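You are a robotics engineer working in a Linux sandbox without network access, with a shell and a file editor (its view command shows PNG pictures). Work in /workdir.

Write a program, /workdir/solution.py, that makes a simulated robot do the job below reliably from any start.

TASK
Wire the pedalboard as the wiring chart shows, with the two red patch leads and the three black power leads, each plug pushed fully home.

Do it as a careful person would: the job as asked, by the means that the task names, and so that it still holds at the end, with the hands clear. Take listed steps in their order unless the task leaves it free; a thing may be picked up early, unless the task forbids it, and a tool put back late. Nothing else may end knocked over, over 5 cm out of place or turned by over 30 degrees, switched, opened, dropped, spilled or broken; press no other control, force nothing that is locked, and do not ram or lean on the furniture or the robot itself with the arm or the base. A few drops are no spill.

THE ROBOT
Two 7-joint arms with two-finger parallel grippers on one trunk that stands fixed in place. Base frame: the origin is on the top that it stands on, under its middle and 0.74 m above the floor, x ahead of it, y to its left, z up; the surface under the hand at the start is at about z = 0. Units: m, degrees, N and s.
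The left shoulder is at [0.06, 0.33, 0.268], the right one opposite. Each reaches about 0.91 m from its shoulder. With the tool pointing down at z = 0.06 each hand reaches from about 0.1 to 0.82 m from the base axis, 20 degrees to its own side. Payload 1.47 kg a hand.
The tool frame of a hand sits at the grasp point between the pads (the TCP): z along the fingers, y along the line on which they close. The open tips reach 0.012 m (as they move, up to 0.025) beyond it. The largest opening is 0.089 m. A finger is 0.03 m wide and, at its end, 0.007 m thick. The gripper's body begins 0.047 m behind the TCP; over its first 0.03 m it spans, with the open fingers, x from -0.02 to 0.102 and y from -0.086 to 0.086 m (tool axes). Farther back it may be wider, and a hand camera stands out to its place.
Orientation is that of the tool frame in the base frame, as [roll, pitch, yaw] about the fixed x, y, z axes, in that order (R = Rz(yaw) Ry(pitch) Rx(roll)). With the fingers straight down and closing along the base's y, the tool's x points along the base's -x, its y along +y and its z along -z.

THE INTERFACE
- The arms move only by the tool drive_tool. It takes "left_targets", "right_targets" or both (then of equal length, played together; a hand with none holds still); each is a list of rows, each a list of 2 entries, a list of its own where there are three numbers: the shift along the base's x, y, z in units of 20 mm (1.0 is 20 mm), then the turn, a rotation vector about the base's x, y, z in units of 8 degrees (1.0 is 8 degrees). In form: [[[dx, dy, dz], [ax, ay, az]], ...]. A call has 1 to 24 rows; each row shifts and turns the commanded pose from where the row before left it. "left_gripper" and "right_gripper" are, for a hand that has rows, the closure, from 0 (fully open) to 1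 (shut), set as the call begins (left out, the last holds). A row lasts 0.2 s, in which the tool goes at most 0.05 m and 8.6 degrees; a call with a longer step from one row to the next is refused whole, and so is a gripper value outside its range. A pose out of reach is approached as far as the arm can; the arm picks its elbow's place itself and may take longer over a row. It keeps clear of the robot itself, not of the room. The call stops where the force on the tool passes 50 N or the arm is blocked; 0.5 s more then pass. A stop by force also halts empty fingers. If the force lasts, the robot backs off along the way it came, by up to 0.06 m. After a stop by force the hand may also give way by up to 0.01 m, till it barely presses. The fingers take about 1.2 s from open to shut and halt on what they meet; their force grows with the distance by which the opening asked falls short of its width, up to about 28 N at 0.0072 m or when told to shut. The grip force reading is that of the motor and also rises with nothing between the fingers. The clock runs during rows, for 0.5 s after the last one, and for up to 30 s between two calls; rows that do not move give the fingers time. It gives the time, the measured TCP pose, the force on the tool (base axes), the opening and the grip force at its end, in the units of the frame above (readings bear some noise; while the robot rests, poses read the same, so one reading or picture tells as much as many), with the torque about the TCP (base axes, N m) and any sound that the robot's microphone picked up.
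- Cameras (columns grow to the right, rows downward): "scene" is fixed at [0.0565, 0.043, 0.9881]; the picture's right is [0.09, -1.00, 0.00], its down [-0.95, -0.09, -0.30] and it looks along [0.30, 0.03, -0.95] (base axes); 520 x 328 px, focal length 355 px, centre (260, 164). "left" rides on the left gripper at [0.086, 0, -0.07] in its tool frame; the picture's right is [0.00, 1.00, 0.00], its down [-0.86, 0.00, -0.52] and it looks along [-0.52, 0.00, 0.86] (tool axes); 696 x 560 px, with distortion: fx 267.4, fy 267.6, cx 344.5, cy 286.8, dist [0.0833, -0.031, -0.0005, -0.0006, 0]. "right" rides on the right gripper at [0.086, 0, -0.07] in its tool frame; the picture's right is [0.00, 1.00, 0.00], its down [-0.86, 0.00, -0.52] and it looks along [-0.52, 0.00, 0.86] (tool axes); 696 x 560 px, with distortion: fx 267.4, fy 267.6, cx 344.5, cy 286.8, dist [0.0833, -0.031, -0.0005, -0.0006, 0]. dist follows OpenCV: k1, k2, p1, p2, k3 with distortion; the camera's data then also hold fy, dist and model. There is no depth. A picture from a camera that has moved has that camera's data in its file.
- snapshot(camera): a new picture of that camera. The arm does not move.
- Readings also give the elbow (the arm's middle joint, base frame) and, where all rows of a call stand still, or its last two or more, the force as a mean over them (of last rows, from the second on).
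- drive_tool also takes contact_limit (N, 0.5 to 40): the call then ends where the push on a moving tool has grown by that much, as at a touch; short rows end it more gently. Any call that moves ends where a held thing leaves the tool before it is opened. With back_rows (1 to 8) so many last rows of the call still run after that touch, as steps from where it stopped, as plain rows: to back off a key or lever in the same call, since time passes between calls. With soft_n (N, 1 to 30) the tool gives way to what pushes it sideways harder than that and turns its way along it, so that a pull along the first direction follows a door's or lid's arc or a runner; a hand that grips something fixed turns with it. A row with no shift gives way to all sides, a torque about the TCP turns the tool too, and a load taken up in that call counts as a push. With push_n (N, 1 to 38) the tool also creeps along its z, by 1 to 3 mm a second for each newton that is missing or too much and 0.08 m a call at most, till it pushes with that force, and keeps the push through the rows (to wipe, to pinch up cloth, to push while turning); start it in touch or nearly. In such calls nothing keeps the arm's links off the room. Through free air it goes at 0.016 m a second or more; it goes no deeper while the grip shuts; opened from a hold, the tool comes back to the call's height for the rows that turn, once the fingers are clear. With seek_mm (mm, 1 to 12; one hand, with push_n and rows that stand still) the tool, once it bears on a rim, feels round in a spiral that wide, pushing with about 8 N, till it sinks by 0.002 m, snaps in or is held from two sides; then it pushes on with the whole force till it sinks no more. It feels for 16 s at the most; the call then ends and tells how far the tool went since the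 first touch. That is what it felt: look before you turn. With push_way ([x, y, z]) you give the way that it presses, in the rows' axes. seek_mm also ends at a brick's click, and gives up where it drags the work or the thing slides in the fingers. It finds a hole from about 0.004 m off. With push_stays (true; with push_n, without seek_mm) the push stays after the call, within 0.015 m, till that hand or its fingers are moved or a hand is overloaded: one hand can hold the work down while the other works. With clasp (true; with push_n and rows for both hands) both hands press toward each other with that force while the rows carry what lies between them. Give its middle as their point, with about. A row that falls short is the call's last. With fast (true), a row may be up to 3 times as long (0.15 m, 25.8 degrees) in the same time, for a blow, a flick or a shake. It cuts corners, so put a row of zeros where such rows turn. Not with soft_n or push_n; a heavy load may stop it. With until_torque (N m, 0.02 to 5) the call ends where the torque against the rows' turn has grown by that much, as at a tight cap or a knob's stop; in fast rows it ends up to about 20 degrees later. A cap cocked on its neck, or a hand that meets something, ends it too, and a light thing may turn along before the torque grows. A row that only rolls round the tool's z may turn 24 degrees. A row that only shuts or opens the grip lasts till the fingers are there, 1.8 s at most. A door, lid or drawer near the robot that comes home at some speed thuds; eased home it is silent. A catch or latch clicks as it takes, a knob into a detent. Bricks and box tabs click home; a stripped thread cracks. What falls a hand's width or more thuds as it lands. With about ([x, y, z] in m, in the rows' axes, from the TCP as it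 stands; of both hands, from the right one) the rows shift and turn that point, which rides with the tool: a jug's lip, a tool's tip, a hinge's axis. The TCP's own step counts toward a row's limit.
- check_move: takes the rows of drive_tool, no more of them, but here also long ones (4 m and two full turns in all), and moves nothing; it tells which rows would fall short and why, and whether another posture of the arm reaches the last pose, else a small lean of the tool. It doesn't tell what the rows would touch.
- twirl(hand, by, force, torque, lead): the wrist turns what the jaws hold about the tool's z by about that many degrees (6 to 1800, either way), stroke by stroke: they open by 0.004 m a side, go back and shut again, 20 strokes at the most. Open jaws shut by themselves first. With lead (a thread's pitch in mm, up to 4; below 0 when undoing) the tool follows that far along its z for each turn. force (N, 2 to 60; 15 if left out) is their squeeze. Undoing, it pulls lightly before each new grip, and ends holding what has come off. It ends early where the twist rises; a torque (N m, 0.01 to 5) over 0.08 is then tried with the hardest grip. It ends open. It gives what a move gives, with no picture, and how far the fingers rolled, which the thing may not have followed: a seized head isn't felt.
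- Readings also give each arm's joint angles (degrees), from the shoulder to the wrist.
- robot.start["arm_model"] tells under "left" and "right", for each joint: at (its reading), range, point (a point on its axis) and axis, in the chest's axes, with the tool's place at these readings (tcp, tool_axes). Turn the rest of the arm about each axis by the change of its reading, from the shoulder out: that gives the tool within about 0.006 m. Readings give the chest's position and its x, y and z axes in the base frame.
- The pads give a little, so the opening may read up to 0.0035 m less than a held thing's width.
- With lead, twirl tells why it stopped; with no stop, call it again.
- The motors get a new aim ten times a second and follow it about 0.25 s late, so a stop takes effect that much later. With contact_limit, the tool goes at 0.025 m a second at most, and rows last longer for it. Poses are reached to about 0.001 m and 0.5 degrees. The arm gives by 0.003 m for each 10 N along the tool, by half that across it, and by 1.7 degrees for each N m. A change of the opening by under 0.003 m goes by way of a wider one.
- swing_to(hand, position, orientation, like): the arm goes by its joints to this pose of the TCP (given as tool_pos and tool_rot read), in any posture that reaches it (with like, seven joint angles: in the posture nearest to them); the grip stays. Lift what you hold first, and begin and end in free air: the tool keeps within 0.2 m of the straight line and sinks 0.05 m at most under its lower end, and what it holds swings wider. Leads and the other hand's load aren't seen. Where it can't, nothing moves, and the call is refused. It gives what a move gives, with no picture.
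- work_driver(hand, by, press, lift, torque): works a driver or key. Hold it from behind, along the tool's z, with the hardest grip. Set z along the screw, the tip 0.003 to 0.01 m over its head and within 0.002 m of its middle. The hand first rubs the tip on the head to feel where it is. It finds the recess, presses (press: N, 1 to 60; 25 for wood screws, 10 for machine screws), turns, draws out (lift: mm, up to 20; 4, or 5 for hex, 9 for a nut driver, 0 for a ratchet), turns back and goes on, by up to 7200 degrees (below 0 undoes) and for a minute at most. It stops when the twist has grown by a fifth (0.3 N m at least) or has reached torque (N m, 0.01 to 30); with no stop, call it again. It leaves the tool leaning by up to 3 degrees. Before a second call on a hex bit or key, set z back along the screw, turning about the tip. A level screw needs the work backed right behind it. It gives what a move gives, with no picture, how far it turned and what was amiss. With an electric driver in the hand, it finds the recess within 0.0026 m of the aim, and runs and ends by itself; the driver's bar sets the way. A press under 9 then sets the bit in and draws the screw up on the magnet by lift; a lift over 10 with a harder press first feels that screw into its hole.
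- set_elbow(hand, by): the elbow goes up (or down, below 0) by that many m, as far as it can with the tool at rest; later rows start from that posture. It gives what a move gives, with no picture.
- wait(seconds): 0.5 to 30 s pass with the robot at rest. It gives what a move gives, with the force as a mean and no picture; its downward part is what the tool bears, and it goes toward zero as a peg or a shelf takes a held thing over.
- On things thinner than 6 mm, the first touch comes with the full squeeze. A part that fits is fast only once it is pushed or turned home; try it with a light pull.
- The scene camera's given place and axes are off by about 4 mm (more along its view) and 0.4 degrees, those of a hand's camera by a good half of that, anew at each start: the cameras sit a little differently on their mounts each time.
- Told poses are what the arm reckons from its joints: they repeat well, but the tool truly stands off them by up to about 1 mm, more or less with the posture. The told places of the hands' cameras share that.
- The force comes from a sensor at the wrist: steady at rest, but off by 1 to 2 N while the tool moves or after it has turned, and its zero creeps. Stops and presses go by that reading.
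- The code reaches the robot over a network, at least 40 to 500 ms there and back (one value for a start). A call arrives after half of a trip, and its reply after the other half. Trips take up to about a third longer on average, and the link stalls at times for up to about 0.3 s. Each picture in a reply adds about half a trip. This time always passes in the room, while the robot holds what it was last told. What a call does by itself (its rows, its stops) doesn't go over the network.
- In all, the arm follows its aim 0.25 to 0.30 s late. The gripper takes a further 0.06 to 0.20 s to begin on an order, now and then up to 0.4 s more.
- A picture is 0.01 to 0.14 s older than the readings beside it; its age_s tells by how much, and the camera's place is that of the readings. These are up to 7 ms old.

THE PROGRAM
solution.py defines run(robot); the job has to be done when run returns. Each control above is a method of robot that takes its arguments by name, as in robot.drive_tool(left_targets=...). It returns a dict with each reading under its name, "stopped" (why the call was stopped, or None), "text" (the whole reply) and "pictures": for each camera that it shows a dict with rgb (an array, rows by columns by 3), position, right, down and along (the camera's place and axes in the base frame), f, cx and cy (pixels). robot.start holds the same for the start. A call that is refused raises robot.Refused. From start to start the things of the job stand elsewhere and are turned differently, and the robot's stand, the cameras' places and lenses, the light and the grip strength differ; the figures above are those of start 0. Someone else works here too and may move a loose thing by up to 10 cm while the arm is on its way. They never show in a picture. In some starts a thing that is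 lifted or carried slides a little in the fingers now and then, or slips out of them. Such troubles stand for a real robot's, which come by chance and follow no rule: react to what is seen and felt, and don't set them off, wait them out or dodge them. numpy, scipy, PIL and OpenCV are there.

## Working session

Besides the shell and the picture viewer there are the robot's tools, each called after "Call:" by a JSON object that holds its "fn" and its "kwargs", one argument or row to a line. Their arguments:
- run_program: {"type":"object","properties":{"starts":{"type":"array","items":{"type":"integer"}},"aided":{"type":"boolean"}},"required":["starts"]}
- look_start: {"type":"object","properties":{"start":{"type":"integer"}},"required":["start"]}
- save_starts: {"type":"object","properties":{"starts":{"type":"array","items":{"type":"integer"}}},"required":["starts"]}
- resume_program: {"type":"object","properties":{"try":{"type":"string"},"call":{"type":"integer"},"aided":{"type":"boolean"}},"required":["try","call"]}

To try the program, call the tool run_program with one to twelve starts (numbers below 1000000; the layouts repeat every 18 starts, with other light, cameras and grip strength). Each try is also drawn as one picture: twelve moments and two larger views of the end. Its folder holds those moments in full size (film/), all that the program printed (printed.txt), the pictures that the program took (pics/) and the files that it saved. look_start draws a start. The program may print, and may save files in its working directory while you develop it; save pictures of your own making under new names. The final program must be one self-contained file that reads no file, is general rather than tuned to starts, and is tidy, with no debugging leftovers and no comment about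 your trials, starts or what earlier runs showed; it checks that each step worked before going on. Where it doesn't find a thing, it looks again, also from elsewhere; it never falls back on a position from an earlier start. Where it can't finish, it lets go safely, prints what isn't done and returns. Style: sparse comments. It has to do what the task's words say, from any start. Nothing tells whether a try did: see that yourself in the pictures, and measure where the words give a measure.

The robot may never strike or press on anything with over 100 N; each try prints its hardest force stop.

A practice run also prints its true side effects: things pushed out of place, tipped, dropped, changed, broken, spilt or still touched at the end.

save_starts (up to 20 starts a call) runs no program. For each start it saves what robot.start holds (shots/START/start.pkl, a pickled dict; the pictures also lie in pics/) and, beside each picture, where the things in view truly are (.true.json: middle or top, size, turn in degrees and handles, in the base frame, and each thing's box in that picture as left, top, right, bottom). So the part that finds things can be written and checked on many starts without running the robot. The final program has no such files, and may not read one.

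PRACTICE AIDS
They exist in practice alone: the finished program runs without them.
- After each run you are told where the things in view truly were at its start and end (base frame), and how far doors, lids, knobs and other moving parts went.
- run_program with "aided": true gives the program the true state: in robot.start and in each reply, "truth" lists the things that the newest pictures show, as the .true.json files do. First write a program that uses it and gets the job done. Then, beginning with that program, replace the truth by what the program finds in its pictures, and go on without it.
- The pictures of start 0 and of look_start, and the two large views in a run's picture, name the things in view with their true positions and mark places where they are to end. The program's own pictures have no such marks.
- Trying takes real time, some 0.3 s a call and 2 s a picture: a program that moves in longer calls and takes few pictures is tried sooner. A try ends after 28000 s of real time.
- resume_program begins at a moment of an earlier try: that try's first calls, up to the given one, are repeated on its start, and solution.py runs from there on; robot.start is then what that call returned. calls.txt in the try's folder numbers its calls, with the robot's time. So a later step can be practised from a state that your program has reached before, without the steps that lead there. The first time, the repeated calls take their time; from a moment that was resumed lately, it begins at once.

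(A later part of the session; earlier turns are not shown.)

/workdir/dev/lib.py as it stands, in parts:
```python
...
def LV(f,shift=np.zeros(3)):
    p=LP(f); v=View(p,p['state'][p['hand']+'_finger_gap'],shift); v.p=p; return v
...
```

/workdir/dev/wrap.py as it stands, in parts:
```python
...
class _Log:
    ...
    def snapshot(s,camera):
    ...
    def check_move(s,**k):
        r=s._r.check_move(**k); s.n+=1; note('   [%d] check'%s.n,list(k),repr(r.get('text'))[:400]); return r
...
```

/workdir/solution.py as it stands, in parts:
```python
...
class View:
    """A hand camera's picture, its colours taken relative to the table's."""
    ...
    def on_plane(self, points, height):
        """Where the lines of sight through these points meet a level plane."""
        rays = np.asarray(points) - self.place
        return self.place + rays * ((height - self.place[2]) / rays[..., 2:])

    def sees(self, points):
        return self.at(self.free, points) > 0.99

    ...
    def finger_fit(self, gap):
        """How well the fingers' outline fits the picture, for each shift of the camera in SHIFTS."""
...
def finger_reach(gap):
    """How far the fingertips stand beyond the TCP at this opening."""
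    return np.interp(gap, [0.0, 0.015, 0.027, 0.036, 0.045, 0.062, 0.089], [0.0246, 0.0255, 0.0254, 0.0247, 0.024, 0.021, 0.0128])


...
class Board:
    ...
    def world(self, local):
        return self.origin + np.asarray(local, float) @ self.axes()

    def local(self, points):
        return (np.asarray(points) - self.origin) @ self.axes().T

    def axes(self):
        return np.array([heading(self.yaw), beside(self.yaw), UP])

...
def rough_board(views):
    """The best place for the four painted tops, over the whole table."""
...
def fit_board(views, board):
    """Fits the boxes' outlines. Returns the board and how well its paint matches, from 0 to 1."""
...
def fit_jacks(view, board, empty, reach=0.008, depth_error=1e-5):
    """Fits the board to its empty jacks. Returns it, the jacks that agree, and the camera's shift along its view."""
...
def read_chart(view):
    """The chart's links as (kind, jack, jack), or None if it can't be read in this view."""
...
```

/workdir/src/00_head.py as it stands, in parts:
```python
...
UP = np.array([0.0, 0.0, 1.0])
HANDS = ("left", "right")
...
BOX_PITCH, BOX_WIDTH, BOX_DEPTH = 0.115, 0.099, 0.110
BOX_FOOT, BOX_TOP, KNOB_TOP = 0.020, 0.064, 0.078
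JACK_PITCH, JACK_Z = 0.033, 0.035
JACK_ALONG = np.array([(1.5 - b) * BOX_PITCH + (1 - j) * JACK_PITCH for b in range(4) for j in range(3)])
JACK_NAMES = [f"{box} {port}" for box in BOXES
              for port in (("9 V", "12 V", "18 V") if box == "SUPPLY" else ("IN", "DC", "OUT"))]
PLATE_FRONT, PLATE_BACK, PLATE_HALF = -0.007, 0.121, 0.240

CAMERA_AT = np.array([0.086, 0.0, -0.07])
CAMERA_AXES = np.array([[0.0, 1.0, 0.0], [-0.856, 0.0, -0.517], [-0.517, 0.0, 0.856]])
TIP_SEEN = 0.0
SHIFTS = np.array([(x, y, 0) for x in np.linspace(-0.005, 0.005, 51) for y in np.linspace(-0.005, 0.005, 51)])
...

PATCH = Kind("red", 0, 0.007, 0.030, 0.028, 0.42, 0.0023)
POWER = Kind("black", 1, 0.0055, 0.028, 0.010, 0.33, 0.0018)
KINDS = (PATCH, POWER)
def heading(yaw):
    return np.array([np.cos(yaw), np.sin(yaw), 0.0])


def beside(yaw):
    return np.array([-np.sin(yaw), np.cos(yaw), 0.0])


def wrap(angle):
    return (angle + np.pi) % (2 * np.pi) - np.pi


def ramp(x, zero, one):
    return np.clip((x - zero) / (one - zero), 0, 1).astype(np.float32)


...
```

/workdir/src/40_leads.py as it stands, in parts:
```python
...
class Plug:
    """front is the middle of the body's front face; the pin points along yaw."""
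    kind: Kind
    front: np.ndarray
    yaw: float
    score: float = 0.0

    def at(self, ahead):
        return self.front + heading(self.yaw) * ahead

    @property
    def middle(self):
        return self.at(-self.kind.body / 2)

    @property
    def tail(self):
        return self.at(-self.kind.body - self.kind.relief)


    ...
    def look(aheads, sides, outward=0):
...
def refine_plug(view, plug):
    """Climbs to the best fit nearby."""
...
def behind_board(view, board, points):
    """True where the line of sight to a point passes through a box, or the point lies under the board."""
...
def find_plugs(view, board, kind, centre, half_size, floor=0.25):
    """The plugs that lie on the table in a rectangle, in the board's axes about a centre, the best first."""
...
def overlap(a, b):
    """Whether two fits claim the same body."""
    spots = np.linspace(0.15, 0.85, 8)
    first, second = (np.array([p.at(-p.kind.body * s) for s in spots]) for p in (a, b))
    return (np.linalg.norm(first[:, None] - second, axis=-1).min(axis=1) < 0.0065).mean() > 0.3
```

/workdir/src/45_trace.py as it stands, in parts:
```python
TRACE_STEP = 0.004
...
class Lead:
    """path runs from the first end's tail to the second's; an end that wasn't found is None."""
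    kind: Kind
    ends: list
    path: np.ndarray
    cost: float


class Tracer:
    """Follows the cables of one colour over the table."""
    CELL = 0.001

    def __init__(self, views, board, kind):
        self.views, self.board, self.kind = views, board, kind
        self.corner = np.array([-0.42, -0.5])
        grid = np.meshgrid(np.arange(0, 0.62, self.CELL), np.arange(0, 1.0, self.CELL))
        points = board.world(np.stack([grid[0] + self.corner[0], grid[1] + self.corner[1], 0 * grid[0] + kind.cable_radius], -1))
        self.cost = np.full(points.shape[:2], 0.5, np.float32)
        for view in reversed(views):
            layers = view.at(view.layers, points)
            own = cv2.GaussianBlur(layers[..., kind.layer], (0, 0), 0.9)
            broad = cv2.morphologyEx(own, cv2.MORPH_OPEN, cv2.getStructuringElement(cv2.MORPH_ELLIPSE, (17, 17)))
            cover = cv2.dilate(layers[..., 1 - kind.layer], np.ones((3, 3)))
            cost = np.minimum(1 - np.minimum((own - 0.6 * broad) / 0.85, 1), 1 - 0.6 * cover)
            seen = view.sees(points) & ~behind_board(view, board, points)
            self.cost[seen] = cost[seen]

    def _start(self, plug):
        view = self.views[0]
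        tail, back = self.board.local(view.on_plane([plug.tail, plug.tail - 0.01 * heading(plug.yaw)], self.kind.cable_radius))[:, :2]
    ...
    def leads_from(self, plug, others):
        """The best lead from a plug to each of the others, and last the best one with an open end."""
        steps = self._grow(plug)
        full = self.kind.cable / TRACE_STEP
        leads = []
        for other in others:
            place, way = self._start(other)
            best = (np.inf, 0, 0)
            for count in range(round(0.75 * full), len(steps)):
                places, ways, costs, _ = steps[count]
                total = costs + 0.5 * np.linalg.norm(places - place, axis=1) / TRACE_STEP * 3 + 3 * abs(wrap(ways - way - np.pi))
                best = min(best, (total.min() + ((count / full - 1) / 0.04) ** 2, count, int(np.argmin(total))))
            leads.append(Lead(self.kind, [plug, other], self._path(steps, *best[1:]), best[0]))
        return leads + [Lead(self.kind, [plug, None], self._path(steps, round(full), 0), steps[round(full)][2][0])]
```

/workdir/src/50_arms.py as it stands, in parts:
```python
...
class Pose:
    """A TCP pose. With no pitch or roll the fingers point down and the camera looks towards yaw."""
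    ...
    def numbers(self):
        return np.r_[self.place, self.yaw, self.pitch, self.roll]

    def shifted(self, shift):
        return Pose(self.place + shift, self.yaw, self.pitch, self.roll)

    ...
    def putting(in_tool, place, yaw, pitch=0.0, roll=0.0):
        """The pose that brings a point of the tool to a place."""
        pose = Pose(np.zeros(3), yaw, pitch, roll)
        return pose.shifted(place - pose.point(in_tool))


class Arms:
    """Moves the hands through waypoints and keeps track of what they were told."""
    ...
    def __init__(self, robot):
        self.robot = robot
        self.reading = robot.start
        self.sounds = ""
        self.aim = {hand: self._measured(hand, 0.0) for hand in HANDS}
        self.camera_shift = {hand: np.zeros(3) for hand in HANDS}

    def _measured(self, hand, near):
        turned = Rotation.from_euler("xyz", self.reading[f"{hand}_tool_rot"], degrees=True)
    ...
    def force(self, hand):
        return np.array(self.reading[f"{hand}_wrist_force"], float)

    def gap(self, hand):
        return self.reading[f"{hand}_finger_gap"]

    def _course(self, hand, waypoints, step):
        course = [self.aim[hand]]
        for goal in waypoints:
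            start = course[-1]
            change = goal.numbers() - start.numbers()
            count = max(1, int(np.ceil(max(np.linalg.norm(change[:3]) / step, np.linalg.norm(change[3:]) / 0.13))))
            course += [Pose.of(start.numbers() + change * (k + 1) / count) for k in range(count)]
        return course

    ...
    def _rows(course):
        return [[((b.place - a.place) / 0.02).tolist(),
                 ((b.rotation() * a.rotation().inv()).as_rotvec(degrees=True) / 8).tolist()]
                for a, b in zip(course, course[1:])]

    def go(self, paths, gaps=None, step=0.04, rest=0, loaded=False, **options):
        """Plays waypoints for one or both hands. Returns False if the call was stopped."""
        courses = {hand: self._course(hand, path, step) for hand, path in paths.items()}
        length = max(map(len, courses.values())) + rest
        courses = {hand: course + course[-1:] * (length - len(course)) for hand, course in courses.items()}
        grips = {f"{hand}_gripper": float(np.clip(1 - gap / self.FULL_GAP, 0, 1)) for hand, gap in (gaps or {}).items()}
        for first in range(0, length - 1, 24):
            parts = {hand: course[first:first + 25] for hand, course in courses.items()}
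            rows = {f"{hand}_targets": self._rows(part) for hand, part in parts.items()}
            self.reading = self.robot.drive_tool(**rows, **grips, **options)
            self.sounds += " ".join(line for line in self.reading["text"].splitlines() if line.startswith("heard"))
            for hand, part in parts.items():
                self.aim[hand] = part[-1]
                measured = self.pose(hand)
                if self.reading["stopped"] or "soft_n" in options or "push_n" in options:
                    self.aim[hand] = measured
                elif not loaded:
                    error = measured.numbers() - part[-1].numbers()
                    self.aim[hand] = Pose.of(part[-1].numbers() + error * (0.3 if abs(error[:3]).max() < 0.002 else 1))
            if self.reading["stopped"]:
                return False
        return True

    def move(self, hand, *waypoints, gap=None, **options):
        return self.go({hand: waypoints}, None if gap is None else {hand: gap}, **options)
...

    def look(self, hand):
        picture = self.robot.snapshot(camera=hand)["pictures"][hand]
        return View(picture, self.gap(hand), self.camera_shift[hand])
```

```bash
cd /workdir && python - <<'E'
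p='src/00_head.py'; s=open(p).read()
s=s.replace("TIP_SEEN = 0.0","TIP_SEEN = -0.001").replace("0.028, 0.42, 0.0023","0.028, 0.428, 0.0023").replace("0.010, 0.33, 0.0018","0.010, 0.331, 0.0018")
s=s.replace("\nCAMERA_AT","\nGRIP_Z, TRAVEL_Z = 0.0268, 0.11\nCAMERA_AT",1)
open(p,'w').write(s)
p='src/40_leads.py'; s=open(p).read()
s=s.replace("    score: float = 0.0\n","    score: float = 0.0\n    jack: int = None\n")
s+='''def standing_out(view, board, jack, kind):
    """How far a plug's body stands off this jack, or None if there is no plug in it."""
    aheads = -np.arange(0.0, 0.08, 0.001)
    sides = np.array([-1, 0, 1]) * (kind.radius - 0.0016)
    best = (0.3, None)
    for drift in np.linspace(-0.003, 0.003, 7):
        points = board.jack(jack) + aheads[:, None, None] * heading(board.yaw) + (sides[:, None] + drift) * beside(board.yaw)
        layers = view.at(view.layers, points)
        body = np.minimum(layers[..., kind.layer] + 0.5 * layers[..., 1 - kind.layer], 1).min(axis=1)
        for out in range(-3, round(kind.pin * 1000) + 3):
            end = out + round(kind.body * 1000)
            best = max(best, (body[end - 16:end].mean() - 0.7 * body[end:end + 7].mean(), out / 1000), key=lambda b: b[0])
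    return best[1]


'''
open(p,'w').write(s)
p='src/45_trace.py'; s=open(p).read()
s=s.replace('''            cost = np.minimum(1 - np.minimum((own - 0.6 * broad) / 0.85, 1), 1 - 0.6 * cover)
            seen = view.sees(points) & ~behind_board(view, board, points)
''','''            seen = view.sees(points) & ~behind_board(view, board, points)
            crests = own[seen & (own - broad > 0.25) & (own > 0.93 * cv2.dilate(own, np.ones((3, 3))))]
            strong = np.clip(np.percentile(crests, 40), 0.5, 0.85) if len(crests) else 0.85
            cost = np.minimum(1 - np.minimum((own - 0.6 * broad) / strong, 1), 1 - 0.6 * cover)
''')
s=s.replace('''    cost: float

''','''    cost: float

    def reversed(self):
        return Lead(self.kind, self.ends[::-1], self.path[::-1], self.cost)

    def shift_from(self, other):
        """From 0 to 2: how many of its ends lie elsewhere than another lead's."""
        def apart(a, b):
            return 0.5 if a is None or b is None else min(np.linalg.norm(a.middle - b.middle) / 0.04, 1)
        return min(sum(map(apart, self.ends, ends)) for ends in (other.ends, other.ends[::-1]))

''')
s=s.replace("0.5 * np.linalg.norm(places - place, axis=1) / TRACE_STEP * 3","1.5 * np.linalg.norm(places - place, axis=1) / TRACE_STEP")
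s+='''def pair_up(tracer, plugs, count, earlier):
    """The likeliest leads, as many as count, between these plugs. Plugs that sit in jacks are all used."""
    singles, pairs = [], {}
    for a, plug in enumerate(plugs):
        others = [b for b in range(len(plugs)) if b != a]
        *joined, single = tracer.leads_from(plug, [plugs[b] for b in others])
        singles.append(single)
        for b, lead in zip(others, joined):
            key = (min(a, b), max(a, b))
            if key not in pairs or lead.cost < pairs[key].cost:
                pairs[key] = lead

    def price(lead):
        doubt = sum(35 if plug is None else 40 * (1 - plug.score) for plug in lead.ends)
        return lead.cost + doubt + 8 * min((lead.shift_from(old) for old in earlier), default=0)

    single_prices = [price(lead) for lead in singles]
    pair_prices = {key: price(lead) for key, lead in pairs.items()}

    def best(left, wanted):
        if not left or not wanted:
            return 130 * wanted + 1000 * sum(plugs[k].jack is not None for k in left), []
        a, rest = left[0], left[1:]
        cost, leads = best(rest, wanted)
        choices = [(cost + 1000 * (plugs[a].jack is not None), leads)]
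        cost, leads = best(rest, wanted - 1)
        choices.append((cost + single_prices[a], [singles[a]] + leads))
        for b in rest:
            if plugs[a].jack is None or plugs[b].jack is None:
                cost, leads = best([k for k in rest if k != b], wanted - 1)
                choices.append((cost + pair_prices[a, b], [pairs[a, b]] + leads))
        return min(choices, key=lambda choice: choice[0])

    return best(list(range(len(plugs))), count)[1]


'''
open(p,'w').write(s)
p='src/50_arms.py'; s=open(p).read()
s=s.replace('''        self.camera_shift = {hand: np.zeros(3) for hand in HANDS}
''','''        self.camera_shift = {hand: np.zeros(3) for hand in HANDS}
        self.finger_fits = {hand: np.zeros(len(SHIFTS)) for hand in HANDS}
''')
s=s.replace('''    def _course(self, hand, waypoints, step):''','''    def _course(self, hand, waypoints, step, turn=0.13):''').replace("np.linalg.norm(change[3:]) / 0.13","np.linalg.norm(change[3:]) / turn")
s=s.replace('''    def go(self''','''    def can_follow(self, hand, *waypoints):
        rows = self._rows(self._course(hand, waypoints, 0.3, 0.8))
        try:
            return "fall short" not in self.robot.check_move(**{f"{hand}_targets": rows[:24]})["text"]
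        except self.robot.Refused:
            return False

    def go(self''')
s=s.replace("Returns False if the call was stopped.","Returns False if they were stopped or fell short.")
s=s.replace('''                return False
        return True
''','''                return False
        return loaded or all(np.linalg.norm((self.pose(hand).numbers() - course[-1].numbers()) / [1, 1, 1, 8, 8, 8]) < 0.006
                             for hand, course in courses.items())
''')
i=s.index("    def look(self")
s=s[:i]+'''    def look(self, hand, empty=True):
        """Takes a picture. The outline of empty fingers in it tells how the camera sits on its mount."""
        picture = self.robot.snapshot(camera=hand)["pictures"][hand]
        if empty and 0.015 < self.gap(hand) < 0.035:
            fit = View(picture, self.gap(hand)).finger_fit(self.gap(hand))
            self.finger_fits[hand] += fit * max(fit.max() - 0.2, 0)
            if self.finger_fits[hand].max() > 0:
                self.camera_shift[hand][:2] = SHIFTS[np.argmax(self.finger_fits[hand]), :2]
        return View(picture, self.gap(hand), self.camera_shift[hand])


'''
open(p,'w').write(s)
E
cat > src/55_grasp.py <<'E'
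@dataclass
class Grip:
    """back is how far the TCP stands behind the plug's front or, on a cable, behind its tail."""
    pose: Pose
    opening: float
    back: float
    risk: float


def hits_board(board, seated, pose, opening):
    """Whether the hand, coming down to this pose, would touch the board or a plug in it."""
    profile = [(0, 0), (0.007, 0), (0.007, 0.019), (0.013, 0.022), (0.013, 0.035), (0.024, 0.048), (0.034, 0.061), (0.045, 0.075)]
    hull = [(x, side * (opening / 2 + out), finger_reach(opening) - up)
            for x in (-0.015, 0, 0.015) for side in (-1, 1) for out, up in profile]
    hull += [(x, y, -0.047) for x in np.linspace(-0.02, 0.102, 6) for y in (-0.045, 0, 0.045)]
    x, y, z = board.local(pose.point(np.array(hull))).T
    blocks = [(PLATE_FRONT, PLATE_BACK, 0, PLATE_HALF, BOX_FOOT), (0, BOX_DEPTH, 0, 0.223, BOX_TOP), (0.012, BOX_DEPTH, 0, 0.21, KNOB_TOP)]
    blocks += [(-0.046, 0, JACK_ALONG[jack], 0.006, JACK_Z + 0.007) for jack in seated]
    margin = 0.003
    return any(((x > near - margin) & (x < far + margin) & (abs(y - middle) < half + margin) & (z < top + margin)).any()
               for near, far, middle, half, top in blocks)


def clutter(view, place, yaw, radius, opening):
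    """What lies under or between the fingers beside a round thing; a cable across one finger counts about 2."""
    sight = place * [1, 1, 0] - view.place
    inner = radius * np.hypot(1, (sight @ beside(yaw)) / sight[2]) + 0.0022
    across = np.arange(inner, opening / 2 + 0.0085, 0.001)
    across = np.r_[-across, across][:, None]
    along = np.arange(-0.016, 0.0165, 0.001)[:, None, None]
    points = place * [1, 1, 0] + radius * UP + along * heading(yaw) + across * beside(yaw)
    return float((ramp(view.at(view.layers, points)[..., 2], 0.45, 0.8) * view.sees(points)).sum()) / 18


def plug_grip(view, board, seated, plug):
    """The least hindered grip on a plug that lies on the table."""
    grips = []
    for back, slack in itertools.product((0.019, 0.024, 0.029), (0.011, 0.005)):
        pose = Pose(plug.at(-back) * [1, 1, 0] + GRIP_Z * UP, plug.yaw)
        opening = 2 * plug.kind.radius + slack
        risk = clutter(view, pose.place, plug.yaw, plug.kind.radius, opening) + 10 * hits_board(board, seated, pose, opening)
        grips.append(Grip(pose, opening, back, risk + 25 * (back - 0.019) + 0.1 * (slack < 0.01)))
    return min(grips, key=lambda grip: grip.risk)


def cable_grip(view, board, seated, lead, tried):
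    """The least hindered grip on a lead's cable, near its first end."""
    grips = []
    for k in range(6, min(len(lead.path) - 8, 60)):
        way = lead.path[k - 3] - lead.path[k + 3]
        pose = Pose(lead.path[k] * [1, 1, 0] + GRIP_Z * UP, np.arctan2(way[1], way[0]))
        stretch = lead.path[k - 3:k + 4]
        shown = (view.at(view.layers, stretch)[:, lead.kind.layer] * view.sees(stretch) * ~behind_board(view, board, stretch)).mean()
        risk = clutter(view, pose.place, pose.yaw, 0.0035, 0.016) + 10 * hits_board(board, seated, pose, 0.02) + 4 * max(0.6 - shown, 0)
        risk += sum(np.linalg.norm((pose.place - place)[:2]) < 0.015 for place in tried)
        grips.append(Grip(pose, 0.016, k * TRACE_STEP, risk + 7 * k * TRACE_STEP))
    return min(grips, key=lambda grip: grip.risk)


def free_place(view, board, lead, start, ahead):
    """Where to take a hand, which holds a lead so far behind its first plug's middle, so that the plug will lie clear."""
    anchor = lead.ends[1]
    length = lead.kind.cable - ahead + lead.kind.body / 2
    stiff = ramp(ahead, 0.13, 0.05)
    old = start.place + ahead * heading(start.yaw)
    patch = np.array([(x, y) for x in np.linspace(-0.03, 0.03, 31) for y in np.linspace(-0.028, 0.028, 29)])
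    places = []
    for way, distance, turn in itertools.product(np.arange(0, 6.28, 0.393), (0.05, 0.08, 0.11, 0.15, 0.2), (0, -0.6, 0.6)):
        pose = Pose(start.place + distance * heading(way), start.yaw + turn)
        trail = stiff * heading(pose.yaw) + (1 - stiff) * (old - pose.place) / np.linalg.norm(old - pose.place)
        yaw = np.arctan2(trail[1], trail[0])
        middle = (pose.place + ahead * heading(yaw)) * [1, 1, 0]
        points = middle + patch[:, :1] * heading(yaw) + patch[:, 1:] * beside(yaw)
        cost = 25 * view.at(view.layers, points, 0.3)[:, 2].mean() + 5 * distance + 0.3 * abs(turn)
        cost += 3 * (1 - stiff) * max(heading(way) @ heading(start.yaw), 0) + 2 * (np.linalg.norm(middle - old * [1, 1, 0]) < 0.04)
        for point, clear in ((middle, 0.09), (pose.place, 0.075)):
            x, y, _ = board.local(point)
            cost += 100 * (max(x + clear, 0) + max(-x - 0.28, 0) + max(abs(y) - 0.27, 0) + max(0.16 - np.hypot(*point[:2]), 0))
        if anchor is not None:
            stretch = np.linalg.norm((pose.place - anchor.tail)[:2]) - length
            cost += 10 * max(stretch, 0) if anchor.jack is None else 300 * max(stretch + 0.05, 0)
        places.append((cost, pose))
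    return min(places, key=lambda place: place[0])[1]


E
cat > src/60_job.py <<'E'
class Setback(Exception):
    """A step didn't work; the job goes on from a new look."""


class Job:
    LOOK_GAP = 0.022
    PARK = {"left": Pose(np.array([0.25, 0.38, 0.33]), 0.0), "right": Pose(np.array([0.25, -0.38, 0.33]), 0.0)}

    def __init__(self, robot):
        self.arms = Arms(robot)
        self.hand = "right"
        self.board = None
        self.links = []
        self.seated = {}
        self.leads = []
        self.views = []
        self.failed_at = []

    # Moving

    def move(self, *waypoints, **options):
        if not self.arms.move(self.hand, *waypoints, **options):
            raise Setback(f"the {self.hand} hand didn't get there: {self.arms.reading['stopped']}")

    def way_to(self, hand, goal):
        """Waypoints that stay above everything on the table."""
        start = self.arms.aim[hand]
        return [pose.shifted(UP * (TRAVEL_Z - pose.place[2])) for pose in (start, goal) if pose.place[2] < TRAVEL_Z - 0.003] + [goal]

    def park(self):
        self.arms.move(self.hand, *self.way_to(self.hand, self.PARK[self.hand]), gap=self.LOOK_GAP)

    def use(self, hand):
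        if hand != self.hand:
            self.park()
            self.hand = hand

    def look_from(self, place, yaw, pitch):
        pose = Pose.putting(CAMERA_AT, np.array(place), yaw, np.radians(pitch))
        self.arms.move(self.hand, *self.way_to(self.hand, pose), gap=self.LOOK_GAP)
        return self.arms.look(self.hand)

    def choose_hand(self, poses):
        """The hand that can go through these poses, and the whole turns to add to their yaws."""
        def effort(choice):
            hand, turns = choice
            side = 1 if hand == "left" else -1
            strain = max(max(-side * (pose.yaw + turns), side * (pose.yaw + turns) - 3.3, 0) for pose in poses)
            return strain - side * np.mean([pose.place[1] for pose in poses]) + 0.05 * (hand != self.hand)

        for hand, turns in sorted(itertools.product(HANDS, (0, -2 * np.pi, 2 * np.pi)), key=effort)[:3]:
            turned = [Pose(pose.place, pose.yaw + turns) for pose in poses]
            if self.arms.can_follow(hand, *self.way_to(hand, turned[0]), *turned[1:]):
                return hand, turns
        return None, 0.0

    # Looking

    def find_board(self):
        views = []
        for place, pitch in (([0.30, 0, 0.46], -8), ([0.26, 0.12, 0.46], -14), ([0.26, -0.15, 0.46], -14), ([0.36, 0, 0.5], 0)):
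            views.append(self.look_from(place, 0.0, pitch))
            board, match = fit_board(views, rough_board(views))
            if match > 0.64:
                self.board = board
                return
        raise Setback("the pedalboard wasn't found")

    def read_links(self):
        for place, pitch in (([-0.04, 0, 0.335], 46), ([-0.08, 0, 0.30], 48), ([0.0, 0, 0.36], 38), ([-0.05, 0.06, 0.34], 46),
                             ([-0.05, -0.06, 0.34], 46), ([-0.13, 0, 0.34], 46)):
            self.links = read_chart(self.look_from(self.board.world(place), self.board.yaw, pitch)) or []
            if self.links:
                return
        raise Setback("the wiring chart couldn't be read")

    def set_camera_depth(self):
        """The row of jacks has a known length, which tells how far the camera sits along its view."""
        for place in ([-0.17, 0, 0.21], [-0.2, 0.02, 0.23]):
            view = self.look_from(self.board.world(place), self.board.yaw, 15)
            self.board = fit_board([view], self.board)[0]
            board, jacks, depth = fit_jacks(view, self.board, self.empty_jacks(), 0.012, 0.004)
            if len(jacks) >= 7:
                self.board = board
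                self.arms.camera_shift[self.hand][2] += depth
                return

    def prepare(self):
        self.arms.go({hand: [self.PARK[hand]] for hand in HANDS}, dict.fromkeys(HANDS, self.LOOK_GAP))
        for hand in HANDS:
            self.arms.look(hand)
        self.find_board()
        self.read_links()
        for hand in ("right", "left"):
            self.use(hand)
            self.set_camera_depth()

    def empty_jacks(self):
        return [jack for jack in range(12) if jack not in self.seated]

    def open_links(self):
        return [(kind, a, b) for kind, a, b in self.links if a not in self.seated or b not in self.seated]

    def overview(self):
        """A view of the board and the table before it, with the board fitted to it."""
        for _ in range(3):
            view = self.look_from(self.board.world([-0.055, 0, 0.34]), self.board.yaw, -25)
            board, match = fit_board([view], self.board)
            if match < 0.64 or board.apart(self.board) > 0.012:
                self.find_board()
                continue
            self.board = board
            return view
        raise Setback("the pedalboard isn't where it was")

    def find_leads(self):
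        """The leads that aren't wired yet, from as many views as it takes to see both ends of each."""
        loose = {kind: [] for kind in KINDS}
        for extra in ([], [(-0.11, 0.2), (-0.11, -0.2)]):
            self.views += [self.look_from(self.board.world([*place, 0.32]), self.board.yaw, -25) for place in extra]
            leads = []
            for kind in KINDS:
                links = [jacks for of, *jacks in self.open_links() if of is kind]
                if not links:
                    continue
                for view in self.views[-len(extra):]:
                    loose[kind] += [plug for plug in find_plugs(view, self.board, kind, self.board.world([-0.14, 0, 0]), (0.28, 0.46), 0.35)
                                    if not self.is_seated(view, plug)]
                plugs = [self.plug_in(jack) for jacks in links for jack in jacks if jack in self.seated]
                for plug in sorted(loose[kind], key=lambda plug: -plug.score):
                    if len(plugs) < 2 * len(links) + 2 and not any(overlap(plug, other) for other in plugs if other.jack is None):
                        plugs.append(plug)
                earlier = [lead for lead in self.leads if lead.kind is kind]
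                leads += pair_up(Tracer(self.views, self.board, kind), plugs, len(links), earlier)
            if len(leads) == len(self.open_links()) and all(end is not None for lead in leads for end in lead.ends):
                break
        self.leads = leads
        for lead in leads:
            note("lead", lead.kind.name, round(lead.cost, 1), *[None if e is None else (e.jack, np.round(self.board.local(e.middle)[:2] * 1000).tolist(), round(np.degrees(e.yaw - self.board.yaw)), round(e.score, 2)) for e in lead.ends])

    def plug_in(self, jack):
        return Plug(self.seated[jack], self.board.jack(jack), self.board.yaw, 1.0, jack)

    def is_seated(self, view, plug):
        """Whether what looks like a plug on the table is one in a jack."""
        raised = view.on_plane(plug.middle, JACK_Z)
        return any(np.linalg.norm(raised - self.plug_in(jack).at(-0.02)) < 0.014 for jack in self.seated)

    # Planning

    def next_move(self):
        """The lead to work on, its end to take first, the jack for that end, and how hindered that end is."""
        halves = [lead for lead in self.leads if any(end is not None and end.jack is not None for end in lead.ends)]
        moves = []
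        for lead in (way for lead in halves or self.leads for way in (lead, lead.reversed())):
            plug, other = lead.ends
            if plug is None:
                moves.append((-10, lead, None, np.inf))
            if plug is None or other is None or plug.jack is not None:
                continue
            risk, later = (self.risk(end) for end in lead.ends)
            here, there = self.board.local([plug.tail, other.tail])
            for kind, *jacks in self.open_links():
                for jack, mate in (jacks, jacks[::-1]):
                    fits = mate == other.jack if other.jack is not None else not {jack, mate} & set(self.seated)
                    if kind is not lead.kind or not fits:
                        continue
                    tails = np.array([[-0.04, JACK_ALONG[j], 0] for j in (jack, mate)])
                    crossed = (here[1] - there[1]) * (tails[0, 1] - tails[1, 1]) < 0
                    drag = max(np.linalg.norm(tails[0] - there) - 0.9 * kind.cable, 0)
                    travel = np.linalg.norm(tails - [here, there], axis=1).sum()
                    cost = 10 * -max(here[0], there[0]) + 2 * min(risk, 1.5) + 0.3 * min(later, 1.5) + 1.5 * crossed + 8 * drag + 2 * travel
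                    moves.append((cost, lead, jack, risk))
        if not moves:
            raise Setback("no lead was found")
        return min(moves, key=lambda move: move[0])[1:]

    def risk(self, plug):
        if plug.jack is not None:
            return 0.0
        view = self.nearest_view(plug.middle)
        failures = sum(np.linalg.norm((plug.middle - place)[:2]) < 0.015 for place in self.failed_at)
        return plug_grip(view, self.board, self.seated, plug).risk + 1.5 * failures

    def nearest_view(self, place):
        return min(self.views, key=lambda view: np.linalg.norm(view.place - place) + (not view.sees(place)))

    # Handling

    def pick_up(self, plug, goal=None):
        """Grips a plug with a hand that can also take it to the goal. Returns the grip."""
        grip = plug_grip(self.nearest_view(plug.middle), self.board, self.seated, plug)
        poses = [grip.pose]
        if goal is not None:
            poses.append(Pose(goal.place, grip.pose.yaw + wrap(goal.yaw - grip.pose.yaw)))
        hand, turns = self.choose_hand(poses)
        self.failed_at.append(plug.middle)
        if hand is None:
            raise Setback("a plug is out of reach")
        self.use(hand)
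        yaw = grip.pose.yaw + turns
        self.move(*self.way_to(hand, Pose(grip.pose.place * [1, 1, 0] + TRAVEL_Z * UP, yaw)), gap=2 * plug.kind.radius + 0.016)
        view = self.arms.look(hand)
        near = [p for p in find_plugs(view, self.board, plug.kind, plug.middle, (0.03, 0.03)) + [refine_plug(view, plug)]
                if np.linalg.norm(p.middle - plug.middle) < 0.009 and abs(wrap(p.yaw - plug.yaw)) < 0.3 and p.score > 0.3]
        if not near:
            raise Setback("the plug has moved")
        seen = max(near, key=lambda p: p.score)
        grip = plug_grip(view, self.board, self.seated, seen)
        note("hover", np.round((seen.middle - plug.middle) * 1000, 1), round(np.degrees(wrap(seen.yaw - plug.yaw)), 1), round(seen.score, 2), grip.back, grip.opening, round(grip.risk, 2))
        if grip.risk > 1.0:
            raise Setback("the plug isn't clear")
        grip.pose.yaw = yaw + wrap(grip.pose.yaw - yaw)
        self.move(*self.way_to(hand, grip.pose.shifted(0.016 * UP)), gap=grip.opening)
        self.arms.move(hand, grip.pose, step=0.004, contact_limit=5)
        if self.arms.pose(hand).place[2] > grip.pose.place[2] + 0.0015:
            raise Setback("a finger came down on something")
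        self.arms.grip(hand, 0.0)
        self.check_hold(plug.kind)
        self.move(self.arms.aim[hand].shifted(UP * (TRAVEL_Z - GRIP_Z)), step=0.02)
        self.check_hold(plug.kind)
        return grip

    def check_hold(self, kind):
        if abs(self.arms.gap(self.hand) - 2 * kind.radius) > 0.0018:
            raise Setback("the plug isn't held")

    def home_pose(self, kind, jack, back):
        """The pose in which a plug, held as it was picked up, is fully home."""
        yaw = self.arms.aim[self.hand].yaw
        place = self.board.jack(jack) - back * heading(self.board.yaw) + (GRIP_Z - kind.radius) * UP
        return Pose(place, yaw + wrap(self.board.yaw - yaw))

    def sight_jack(self, kind, jack, side):
        """Carries the plug to beside the jack and fits the board there."""
        for offset in (0.045 * side, -0.045 * side, 0.07 * side):
            yaw = self.home_pose(kind, jack, 0).yaw
            self.move(Pose(self.board.world([-0.065, JACK_ALONG[jack] + offset, TRAVEL_Z]), yaw), step=0.03, loaded=True)
            self.check_hold(kind)
            view = self.arms.look(self.hand, empty=False)
            board, jacks, _ = fit_jacks(view, self.board, self.empty_jacks())
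            note("jacks", jack, jacks, np.round(self.board.local(board.jack(jack)) * 1000 - np.array([0, JACK_ALONG[jack], JACK_Z]) * 1000, 1), round(np.degrees(board.yaw - self.board.yaw), 2))
            if jack in jacks and len(jacks) >= min(2, len(self.empty_jacks()) - 2):
                self.board = board
                return
        raise Setback(f"the jack {JACK_NAMES[jack]} wasn't seen")

    def push_home(self, kind, home):
        """Pushes in short steps, giving way sideways. Returns whether the plug snapped in."""
        arms, hand, way = self.arms, self.hand, heading(home.yaw)
        zero = arms.force(hand)
        arms.sounds = ""
        for _ in range(30):
            load = arms.force(hand) - zero
            push = -load @ way
            sideways = load + push * way
            depth = (arms.pose(hand).place - home.place) @ way
            note("push", np.round((arms.pose(hand).place - home.place) @ self.board.axes().T * 1000, 1), np.round(load @ self.board.axes().T, 1))
            if "snap" in arms.sounds or push > 24 or depth > 0.008 or (push > 11 and depth < -0.014):
                break
            advance = 0.002 if push > 3 or abs(depth + kind.pin) < 0.004 or depth > -0.005 else 0.004
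            give = sideways * 0.00018 * (np.linalg.norm(sideways) > 1.5)
            arms.move(hand, arms.aim[hand].shifted(advance * way + give), loaded=True)
        snapped = "snap" in arms.sounds
        load = arms.force(hand) - zero
        push = max(-load @ way, 0)
        arms.move(hand, arms.aim[hand].shifted((load + push * way) * 0.00015 - push * 0.0004 * way), loaded=True)
        return snapped

    def let_go(self, opening):
        self.arms.grip(self.hand, opening)
        self.arms.move(self.hand, self.arms.aim[self.hand].shifted(0.03 * UP), step=0.015)

    def plug(self, lead, jack):
        plug, other = lead.ends
        grip = self.pick_up(plug, Pose(self.board.jack(jack) - 0.02 * heading(self.board.yaw) + 0.02 * UP, self.board.yaw))
        side = 1 if self.board.local(other.middle)[1] > JACK_ALONG[jack] else -1
        self.sight_jack(plug.kind, jack, side)
        home = self.home_pose(plug.kind, jack, grip.back)
        ready = home.shifted(-(plug.kind.pin + 0.006) * heading(home.yaw))
        for aside, up in ((0, 0), (0, 0.003), (0, -0.003)):
            start = ready.shifted(aside * beside(home.yaw) + up * UP)
            self.move(start.shifted(0.025 * UP - 0.006 * heading(home.yaw)), start, step=0.015, rest=1, loaded=True)
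            self.check_hold(plug.kind)
            if self.push_home(plug.kind, home):
                self.seated[jack] = plug.kind
                self.let_go(2 * plug.kind.radius + 0.01)
                return
            self.move(start, step=0.004, loaded=True)
        raise Setback(f"the plug didn't go into {JACK_NAMES[jack]}")

    def draw_out(self, lead):
        """Takes a lead by its cable and lays its first end down in a clear place."""
        view = self.nearest_view(lead.path[20])
        grip = cable_grip(view, self.board, self.seated, lead, self.failed_at)
        goal = free_place(view, self.board, lead, grip.pose, grip.back + lead.kind.relief + lead.kind.body / 2)
        note("draw out", grip, goal)
        self.failed_at.append(grip.pose.place)
        hand, turns = self.choose_hand([grip.pose, goal])
        if hand is None or grip.risk > 8:
            raise Setback("a cable is out of reach")
        self.use(hand)
        start, goal = (Pose(pose.place, pose.yaw + turns) for pose in (grip.pose, goal))
        self.move(*self.way_to(hand, start.shifted(0.014 * UP)), gap=grip.opening)
        self.arms.move(hand, start.shifted(-0.004 * UP), step=0.002, contact_limit=4)
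        self.arms.grip(hand, 0.0)
        if self.arms.gap(hand) < 0.001:
            raise Setback("the cable isn't held")
        lift = (0.03 + 0.3 * grip.back) * UP
        self.arms.move(hand, start.shifted(lift), goal.shifted(lift), goal.shifted(0.003 * UP), step=0.02, loaded=True)
        self.let_go(0.016)

    def recover(self):
        """Sets down whatever is held, and lifts the hand clear."""
        here = self.arms.aim[self.hand]
        if self.arms.gap(self.hand) > 0.001 and self.arms.reading[f"{self.hand}_grip_force"] > 10 and here.place[2] > 0.035:
            x, y, _ = self.board.local(here.place)
            down = Pose(self.board.world([min(x, -0.12), y, here.place[2]]), here.yaw)
            self.arms.move(self.hand, down, down.shifted((0.04 - here.place[2]) * UP), step=0.02, loaded=True)
            self.arms.move(self.hand, down.shifted((GRIP_Z + 0.001 - here.place[2]) * UP), step=0.004, contact_limit=4)
        self.let_go(max(self.arms.gap(self.hand) + 0.004, 0.02))

    def wire(self):
        self.prepare()
        for _ in range(30):
            self.views = [self.overview()]
            note("standing", {j: standing_out(self.views[0], self.board, j, k) for j, k in self.seated.items()})
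            if not self.open_links():
                return
            try:
                self.find_leads()
                lead, jack, risk = self.next_move()
                note("MOVE", lead.kind.name, jack, round(risk, 2), None if lead.ends[0] is None else np.round(self.board.local(lead.ends[0].middle)[:2] * 1000))
                if risk > 2.0:
                    self.draw_out(lead)
                else:
                    self.plug(lead, jack)
            except Setback as setback:
                print("Trying again:", setback)
                note("SETBACK", setback)
                self.recover()


def run(robot):
    job = Job(robot)
    try:
        job.wire()
    except (Setback, robot.Refused) as trouble:
        print("Stopped:", trouble)
        job.recover()
    job.park()
    for kind, a, b in job.open_links():
        print(f"Not done: the {kind.name} lead from {JACK_NAMES[a]} to {JACK_NAMES[b]}")
E
cat > dev/build.sh <<'E'
cd /workdir && cat src/*.py dev/wrap.py > solution.py && python -m py_compile solution.py && rm -rf __pycache__
E
sh dev/build.sh
cat > /tmp/a.py <<'E'
exec(open('/workdir/dev/lib.py').read())
note=lambda *a:print('  ',*a)
for s in (19,23,25,29,30,33,34):
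    v=LV(glob.glob(f'runs/005_start{s}/p006*')[0])
    B,q=fit_board([v],rough_board([v]))
    J=Job.__new__(Job); J.board=B; J.links=[(POWER,1,6),(POWER,4,8),(POWER,7,10),(PATCH,2,9),(PATCH,3,11)]; J.seated={}; J.leads=[]; J.views=[v]; J.failed_at=[]
    J.look_from=lambda *a:v
    print(s); t=time.time(); J.find_leads(); 
    print('   risks',[round(J.risk(e),2) for l in J.leads for e in l.ends if e is not None])
    l,j,r=J.next_move(); print('   ->',j,r,None if l.ends[0] is None else B.local(l.ends[0].middle).round(3),round(time.time()-t,1))
    if r>2:
        g=cable_grip(v,B,{},l,[]); print(g,free_place(v,B,l,g.pose,g.back+.024))
E
python /tmp/a.py
```

```text
19
   lead red 3.5 (None, [-121.0, 295.0], 82, 0.84) (None, [-179.0, -165.0], -97, 0.9)
   lead red 3.0 (None, [-130.0, -256.0], -100, 0.86) (None, [-68.0, 203.0], 96, 0.84)
   lead black 2.8 (None, [-236.0, -121.0], -93, 0.95) (None, [-233.0, 250.0], 90, 0.96)
   lead black 18.1 (None, [-112.0, 122.0], 72, 0.9) (None, [-80.0, -240.0], -92, 0.83)
   lead black 28.9 (None, [22.0, -290.0], -77, 0.7) (None, [-54.0, 75.0], 102, 0.89)
   risks [0.0, 0.0, 0.0, 0.0, 0.0, 0.0, 0.0, 0.0, 10.0, 16.62]
   -> 9 0.0 [-0.13  -0.256  0.007] 3.8
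23
   lead red 5.4 (None, [-93.0, 292.0], 97, 0.83) (None, [-93.0, -182.0], -90, 0.94)
   lead red 4.0 (None, [-181.0, 155.0], 102, 0.87) (None, [-84.0, -309.0], -78, 0.9)
   lead black 8.0 (None, [-232.0, 222.0], 93, 0.96) (None, [-221.0, -155.0], -90, 0.94)
   lead black 31.3 (None, [-128.0, 312.0], 91, 0.82) (None, [-118.0, -64.0], -89, 0.83)
   lead black 31.3 (None, [-59.0, -167.0], -85, 0.69) (None, [-302.0, 10.0], -166, 0.78)
   risks [0.0, 4.87, 0.0, 0.0, 0.0, 0.0, 0.0, 1.68, 0.0, 0.0]
   -> 7 0.0 [-0.302  0.01   0.006] 3.7
25
   lead red 3.8 (None, [-116.0, -372.0], -76, 0.68) (None, [-236.0, 76.0], 105, 0.9)
   lead red 4.2 (None, [-99.0, 164.0], 94, 0.89) (None, [-68.0, -299.0], -86, 0.87)
   lead black 6.5 (None, [-199.0, -210.0], -113, 0.92) (None, [-154.0, 154.0], 90, 0.94)
   lead black 10.4 (None, [-67.0, 141.0], 93, 0.89) (None, [-123.0, -220.0], -117, 0.92)
   lead black 9.5 (None, [-141.0, 50.0], 97, 0.85) (None, [-21.0, -301.0], -73, 0.9)
   risks [0.13, 0.01, 0.0, 0.0, 0.0, 0.0, 0.0, 0.0, 5.52, 0.0]
   -> 3 0.0 [-0.099  0.164  0.007] 3.9
29
   lead red 2.9 (None, [-233.0, 278.0], 96, 0.89) (None, [-183.0, -186.0], -85, 0.96)
   lead red 3.4 (None, [-144.0, -295.0], -95, 0.85) (None, [-99.0, 169.0], 84, 0.88)
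   lead black 5.7 (None, [-229.0, 96.0], 99, 0.93) (None, [-177.0, -272.0], -82, 0.9)
   lead black 10.4 (None, [-34.0, -320.0], -88, 0.76) (None, [-51.0, 50.0], 96, 0.92)
   lead black 10.8 (None, [-58.0, -148.0], -94, 0.87) (None, [-29.0, 223.0], 86, 0.88)
   risks [0.03, 1.2, 0.0, 0.0, 0.1, 0.0, 0.0, 4.87, 0.1, 10.0]
   -> 6 0.1 [-0.058 -0.148  0.006] 3.8
30
   lead red 2.9 (None, [-148.0, -190.0], -90, 0.97) (None, [-150.0, 283.0], 90, 0.93)
   lead red 2.8 (None, [-83.0, 184.0], 89, 0.93) (None, [-91.0, -289.0], -90, 0.93)
   lead black 4.3 (None, [-113.0, 246.0], 92, 0.98) (None, [-104.0, -129.0], -88, 0.98)
   lead black 4.0 (None, [-45.0, 180.0], 92, 0.98) (None, [-34.0, -195.0], -88, 0.96)
   lead black 1.9 (None, [-197.0, -137.0], -82, 0.95) (None, [-249.0, 236.0], 99, 0.97)
   risks [0.0, 0.0, 0.0, 0.0, 0.0, 0.1, 10.0, 10.0, 0.0, 0.0]
   -> 3 0.0 [-0.083  0.184  0.007] 4.2
33
   lead red 3.0 (None, [-43.0, 271.0], 86, 0.87) (None, [-86.0, -196.0], -96, 0.92)
   lead red 2.8 (None, [-213.0, -277.0], -96, 0.91) (None, [-162.0, 190.0], 84, 0.92)
   lead black 2.4 (None, [-227.0, -179.0], -92, 0.98) (None, [-221.0, 194.0], 90, 0.95)
   lead black 5.3 (None, [-119.0, 240.0], 87, 0.96) (None, [-139.0, -135.0], -94, 0.97)
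   lead black 13.1 (None, [-44.0, -190.0], -87, 0.9) None
   risks [0.0, 0.0, 0.0, 0.0, 0.0, 0.0, 0.0, 0.0, 10.0]
   -> None inf None 8.4
Grip(pose=Pose(place=array([0.37803253, 0.04741859, 0.0268    ]), yaw=np.float64(1.208268379261332), pitch=0.0, roll=0.0), opening=0.016, back=0.128, risk=2.5081141645643448) Pose(place=array([ 0.23703737, -0.09442769,  0.0268    ]), yaw=np.float64(1.208268379261332), pitch=0.0, roll=0.0)
34
   lead red 3.2 (None, [-166.0, 295.0], 85, 0.87) (None, [-161.0, -169.0], -91, 0.93)
   lead red 4.3 (None, [-79.0, 234.0], 89, 0.88) (None, [-96.0, -234.0], -92, 0.92)
   lead black 6.3 (None, [-180.0, -48.0], -79, 0.98) (None, [-118.0, 311.0], 82, 0.97)
   lead black 9.7 (None, [-48.0, 203.0], 50, 0.84) (None, [-127.0, -151.0], -87, 0.95)
   lead black 14.4 (None, [-57.0, -183.0], -93, 0.9) (None, [-35.0, 192.0], 82, 0.75)
   risks [0.0, 0.0, 0.0, 0.0, 0.1, 0.0, 2.75, 0.0, 0.0, 10.98]
   -> 6 0.0 [-0.057 -0.183  0.006] 3.6
```

```bash
cd /workdir && python - <<'E'
p='src/60_job.py'; s=open(p).read()
s=s.replace('''            risk, later = (self.risk(end) for end in lead.ends)
''','''            risk, later = (self.risk(end) for end in lead.ends)
            if risk >= AGAINST_BOARD:
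                moves.append((-5, lead, None, risk))
''')
open(p,'w').write(s)
p='src/55_grasp.py'; s=open(p).read()
s="AGAINST_BOARD = 10\n\n\n"+s.replace("10 * hits_board","AGAINST_BOARD * hits_board").replace("risk = clutter(view, pose.place, plug.yaw, plug.kind.radius, opening) + ","risk = min(clutter(view, pose.place, plug.yaw, plug.kind.radius, opening), 5)\n        risk += ")
open(p,'w').write(s)
E
sh dev/build.sh
```

```text
(no output)
```

Call:
{"fn": "run_program", "kwargs": {
  "starts": [21,30],
  "aided": true
}}

```text
start 21: the program ran to its end; ended at 675 s after 464 calls; force stops 0; side effects: pb lead1 is still touched; picture: runs/007_start21/film.png
truly, at the start (base frame, m): red patch lead middle [0.346, -0.011, 0.003]; patch plug middle [0.34, 0.231, 0.007], turned 9.0 degrees; patch plug middle [0.351, -0.253, 0.007], turned 175.0 degrees; red patch lead middle [0.266, -0.087, 0.004]; patch plug middle [0.158, 0.12, 0.007], turned 37.0 degrees; patch plug middle [0.297, -0.324, 0.007], turned -177.0 degrees; black power lead middle [0.386, -0.089, 0.002]; power plug middle [0.364, 0.096, 0.005], turned -174.0 degrees; power plug middle [0.407, -0.275, 0.005], turned 7.0 degrees; black power lead middle [0.276, 0.086, 0.002]; power plug middle [0.24, 0.269, 0.005], turned -169.0 degrees; power plug middle [0.31, -0.098, 0.005], turned 11.0 degrees; black power lead middle [0.218, -0.016, 0.002]; power plug middle [0.218, 0.171, 0.005], turned -180.0 degrees; power plug middle [0.222, -0.203, 0.005], turned 1.0 degrees; pedalboard middle [0.495, 0.025, 0.039], turned -87.0 degrees
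truly, at the end (base frame, m): red patch lead middle [0.316, 0.086, 0.029]; patch plug middle [0.432, 0.191, 0.034], turned -101.0 degrees; patch plug middle [0.371, -0.098, 0.034], turned -102.0 degrees; red patch lead middle [0.277, 0.15, 0.055]; patch plug middle [0.312, 0.269, 0.025], turned -160.0 degrees; patch plug middle [0.384, -0.033, 0.034], turned -104.0 degrees; black power lead middle [0.305, 0.044, 0.037]; power plug middle [0.392, 0.049, 0.034], turned 60.0 degrees; power plug middle [0.367, -0.063, 0.034], turned -106.0 degrees; black power lead middle [0.286, 0.139, 0.022]; power plug middle [0.339, 0.144, 0.006], turned -149.0 degrees; power plug middle [0.347, 0.0, 0.006], turned 27.0 degrees; black power lead middle [0.314, 0.122, 0.035]; power plug middle [0.415, 0.161, 0.033], turned -101.0 degrees; power plug middle [0.384, 0.017, 0.034], turned 52.0 degrees; brass thumb nut middle [0.278, 0.384, 0.006], turned -90.0 degrees
Trying again: a plug is out of reach
Trying again: the jack ECHO IN wasn't seen
Trying again: the jack TUNER DC wasn't seen
Trying again: the jack TUNER DC wasn't seen
Trying again: the plug isn't clear
Trying again: the cable isn't held
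Trying again: the jack ECHO DC wasn't seen
Trying again: the jack TUNER OUT wasn't seen
Trying again: the jack TUNER OUT wasn't seen
Trying again: the jack TUNER OUT wasn't seen
Stopped: the pedalboard wasn't found
Not done: the black lead from TUNER DC to SUPPLY 9 V
Not done: the red lead from TUNER OUT to FUZZ IN

start 30: the program ran to its end; ended at 322 s after 207 calls; force stops 0; side effects: none; picture: runs/007_start30/film.png
truly, at the start (base frame, m): red patch lead middle [0.263, 0.08, 0.003]; patch plug middle [0.439, 0.247, 0.007], turned -38.0 degrees; patch plug middle [0.087, -0.086, 0.007], turned 126.0 degrees; red patch lead middle [0.29, 0.191, 0.003]; patch plug middle [0.461, 0.362, 0.007], turned -35.0 degrees; patch plug middle [0.117, 0.021, 0.007], turned 120.0 degrees; black power lead middle [0.327, 0.078, 0.002]; power plug middle [0.456, 0.213, 0.005], turned 136.0 degrees; power plug middle [0.198, -0.057, 0.005], turned -43.0 degrees; black power lead middle [0.325, 0.173, 0.002]; power plug middle [0.456, 0.307, 0.005], turned 135.0 degrees; power plug middle [0.196, 0.039, 0.005], turned -44.0 degrees; black power lead middle [0.238, 0.248, 0.002]; power plug middle [0.353, 0.395, 0.005], turned 142.0 degrees; power plug middle [0.125, 0.099, 0.005], turned -37.0 degrees; wiring chart middle [0.558, -0.097, 0.191], turned -133.0 degrees
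truly, at the end (base frame, m): red patch lead middle [0.263, 0.08, 0.003]; patch plug middle [0.439, 0.247, 0.007], turned -38.0 degrees; patch plug middle [0.087, -0.086, 0.007], turned 126.0 degrees; red patch lead middle [0.29, 0.191, 0.003]; patch plug middle [0.461, 0.362, 0.007], turned -35.0 degrees; patch plug middle [0.117, 0.021, 0.007], turned 120.0 degrees; black power lead middle [0.327, 0.078, 0.002]; power plug middle [0.456, 0.213, 0.005], turned 136.0 degrees; power plug middle [0.198, -0.057, 0.005], turned -43.0 degrees; black power lead middle [0.325, 0.173, 0.002]; power plug middle [0.456, 0.307, 0.005], turned 135.0 degrees; power plug middle [0.196, 0.039, 0.005], turned -44.0 degrees; black power lead middle [0.238, 0.248, 0.002]; power plug middle [0.353, 0.395, 0.005], turned 142.0 degrees; power plug middle [0.125, 0.099, 0.005], turned -37.0 degrees; brass thumb nut middle [0.539, 0.429, 0.006], turned -135.0 degrees
Trying again: a cable is out of reach
Trying again: a cable is out of reach
Trying again: a cable is out of reach
Trying again: a cable is out of reach
Trying again: a cable is out of reach
Trying again: a cable is out of reach
Trying again: a cable is out of reach
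Trying again: a cable is out of reach
Trying again: a cable is out of reach
Trying again: a cable is out of reach
Trying again: a cable is out of reach
Trying again: a cable is out of reach
Trying again: a cable is out of reach
Trying again: a cable is out of reach
Trying again: a cable is out of reach
Trying again: a cable is out of reach
Trying again: a cable is out of reach
Trying again: a cable is out of reach
Trying again: a cable is out of reach
Trying again: a cable is out of reach
Trying again: a cable is out of reach
Trying again: a cable is out of reach
Trying again: a cable is out of reach
Trying again: a cable is out of reach
Trying again: a cable is out of reach
Trying again: a cable is out of reach
Trying again: a cable is out of reach
Trying again: a cable is out of reach
Trying again: a cable is out of reach
Trying again: a cable is out of reach
Not done: the black lead from TUNER DC to SUPPLY 9 V
Not done: the red lead from TUNER OUT to FUZZ IN
Not done: the red lead from ECHO IN to FUZZ OUT
Not done: the black lead from ECHO DC to SUPPLY 18 V
Not done: the black lead from SUPPLY 12 V to FUZZ DC
```

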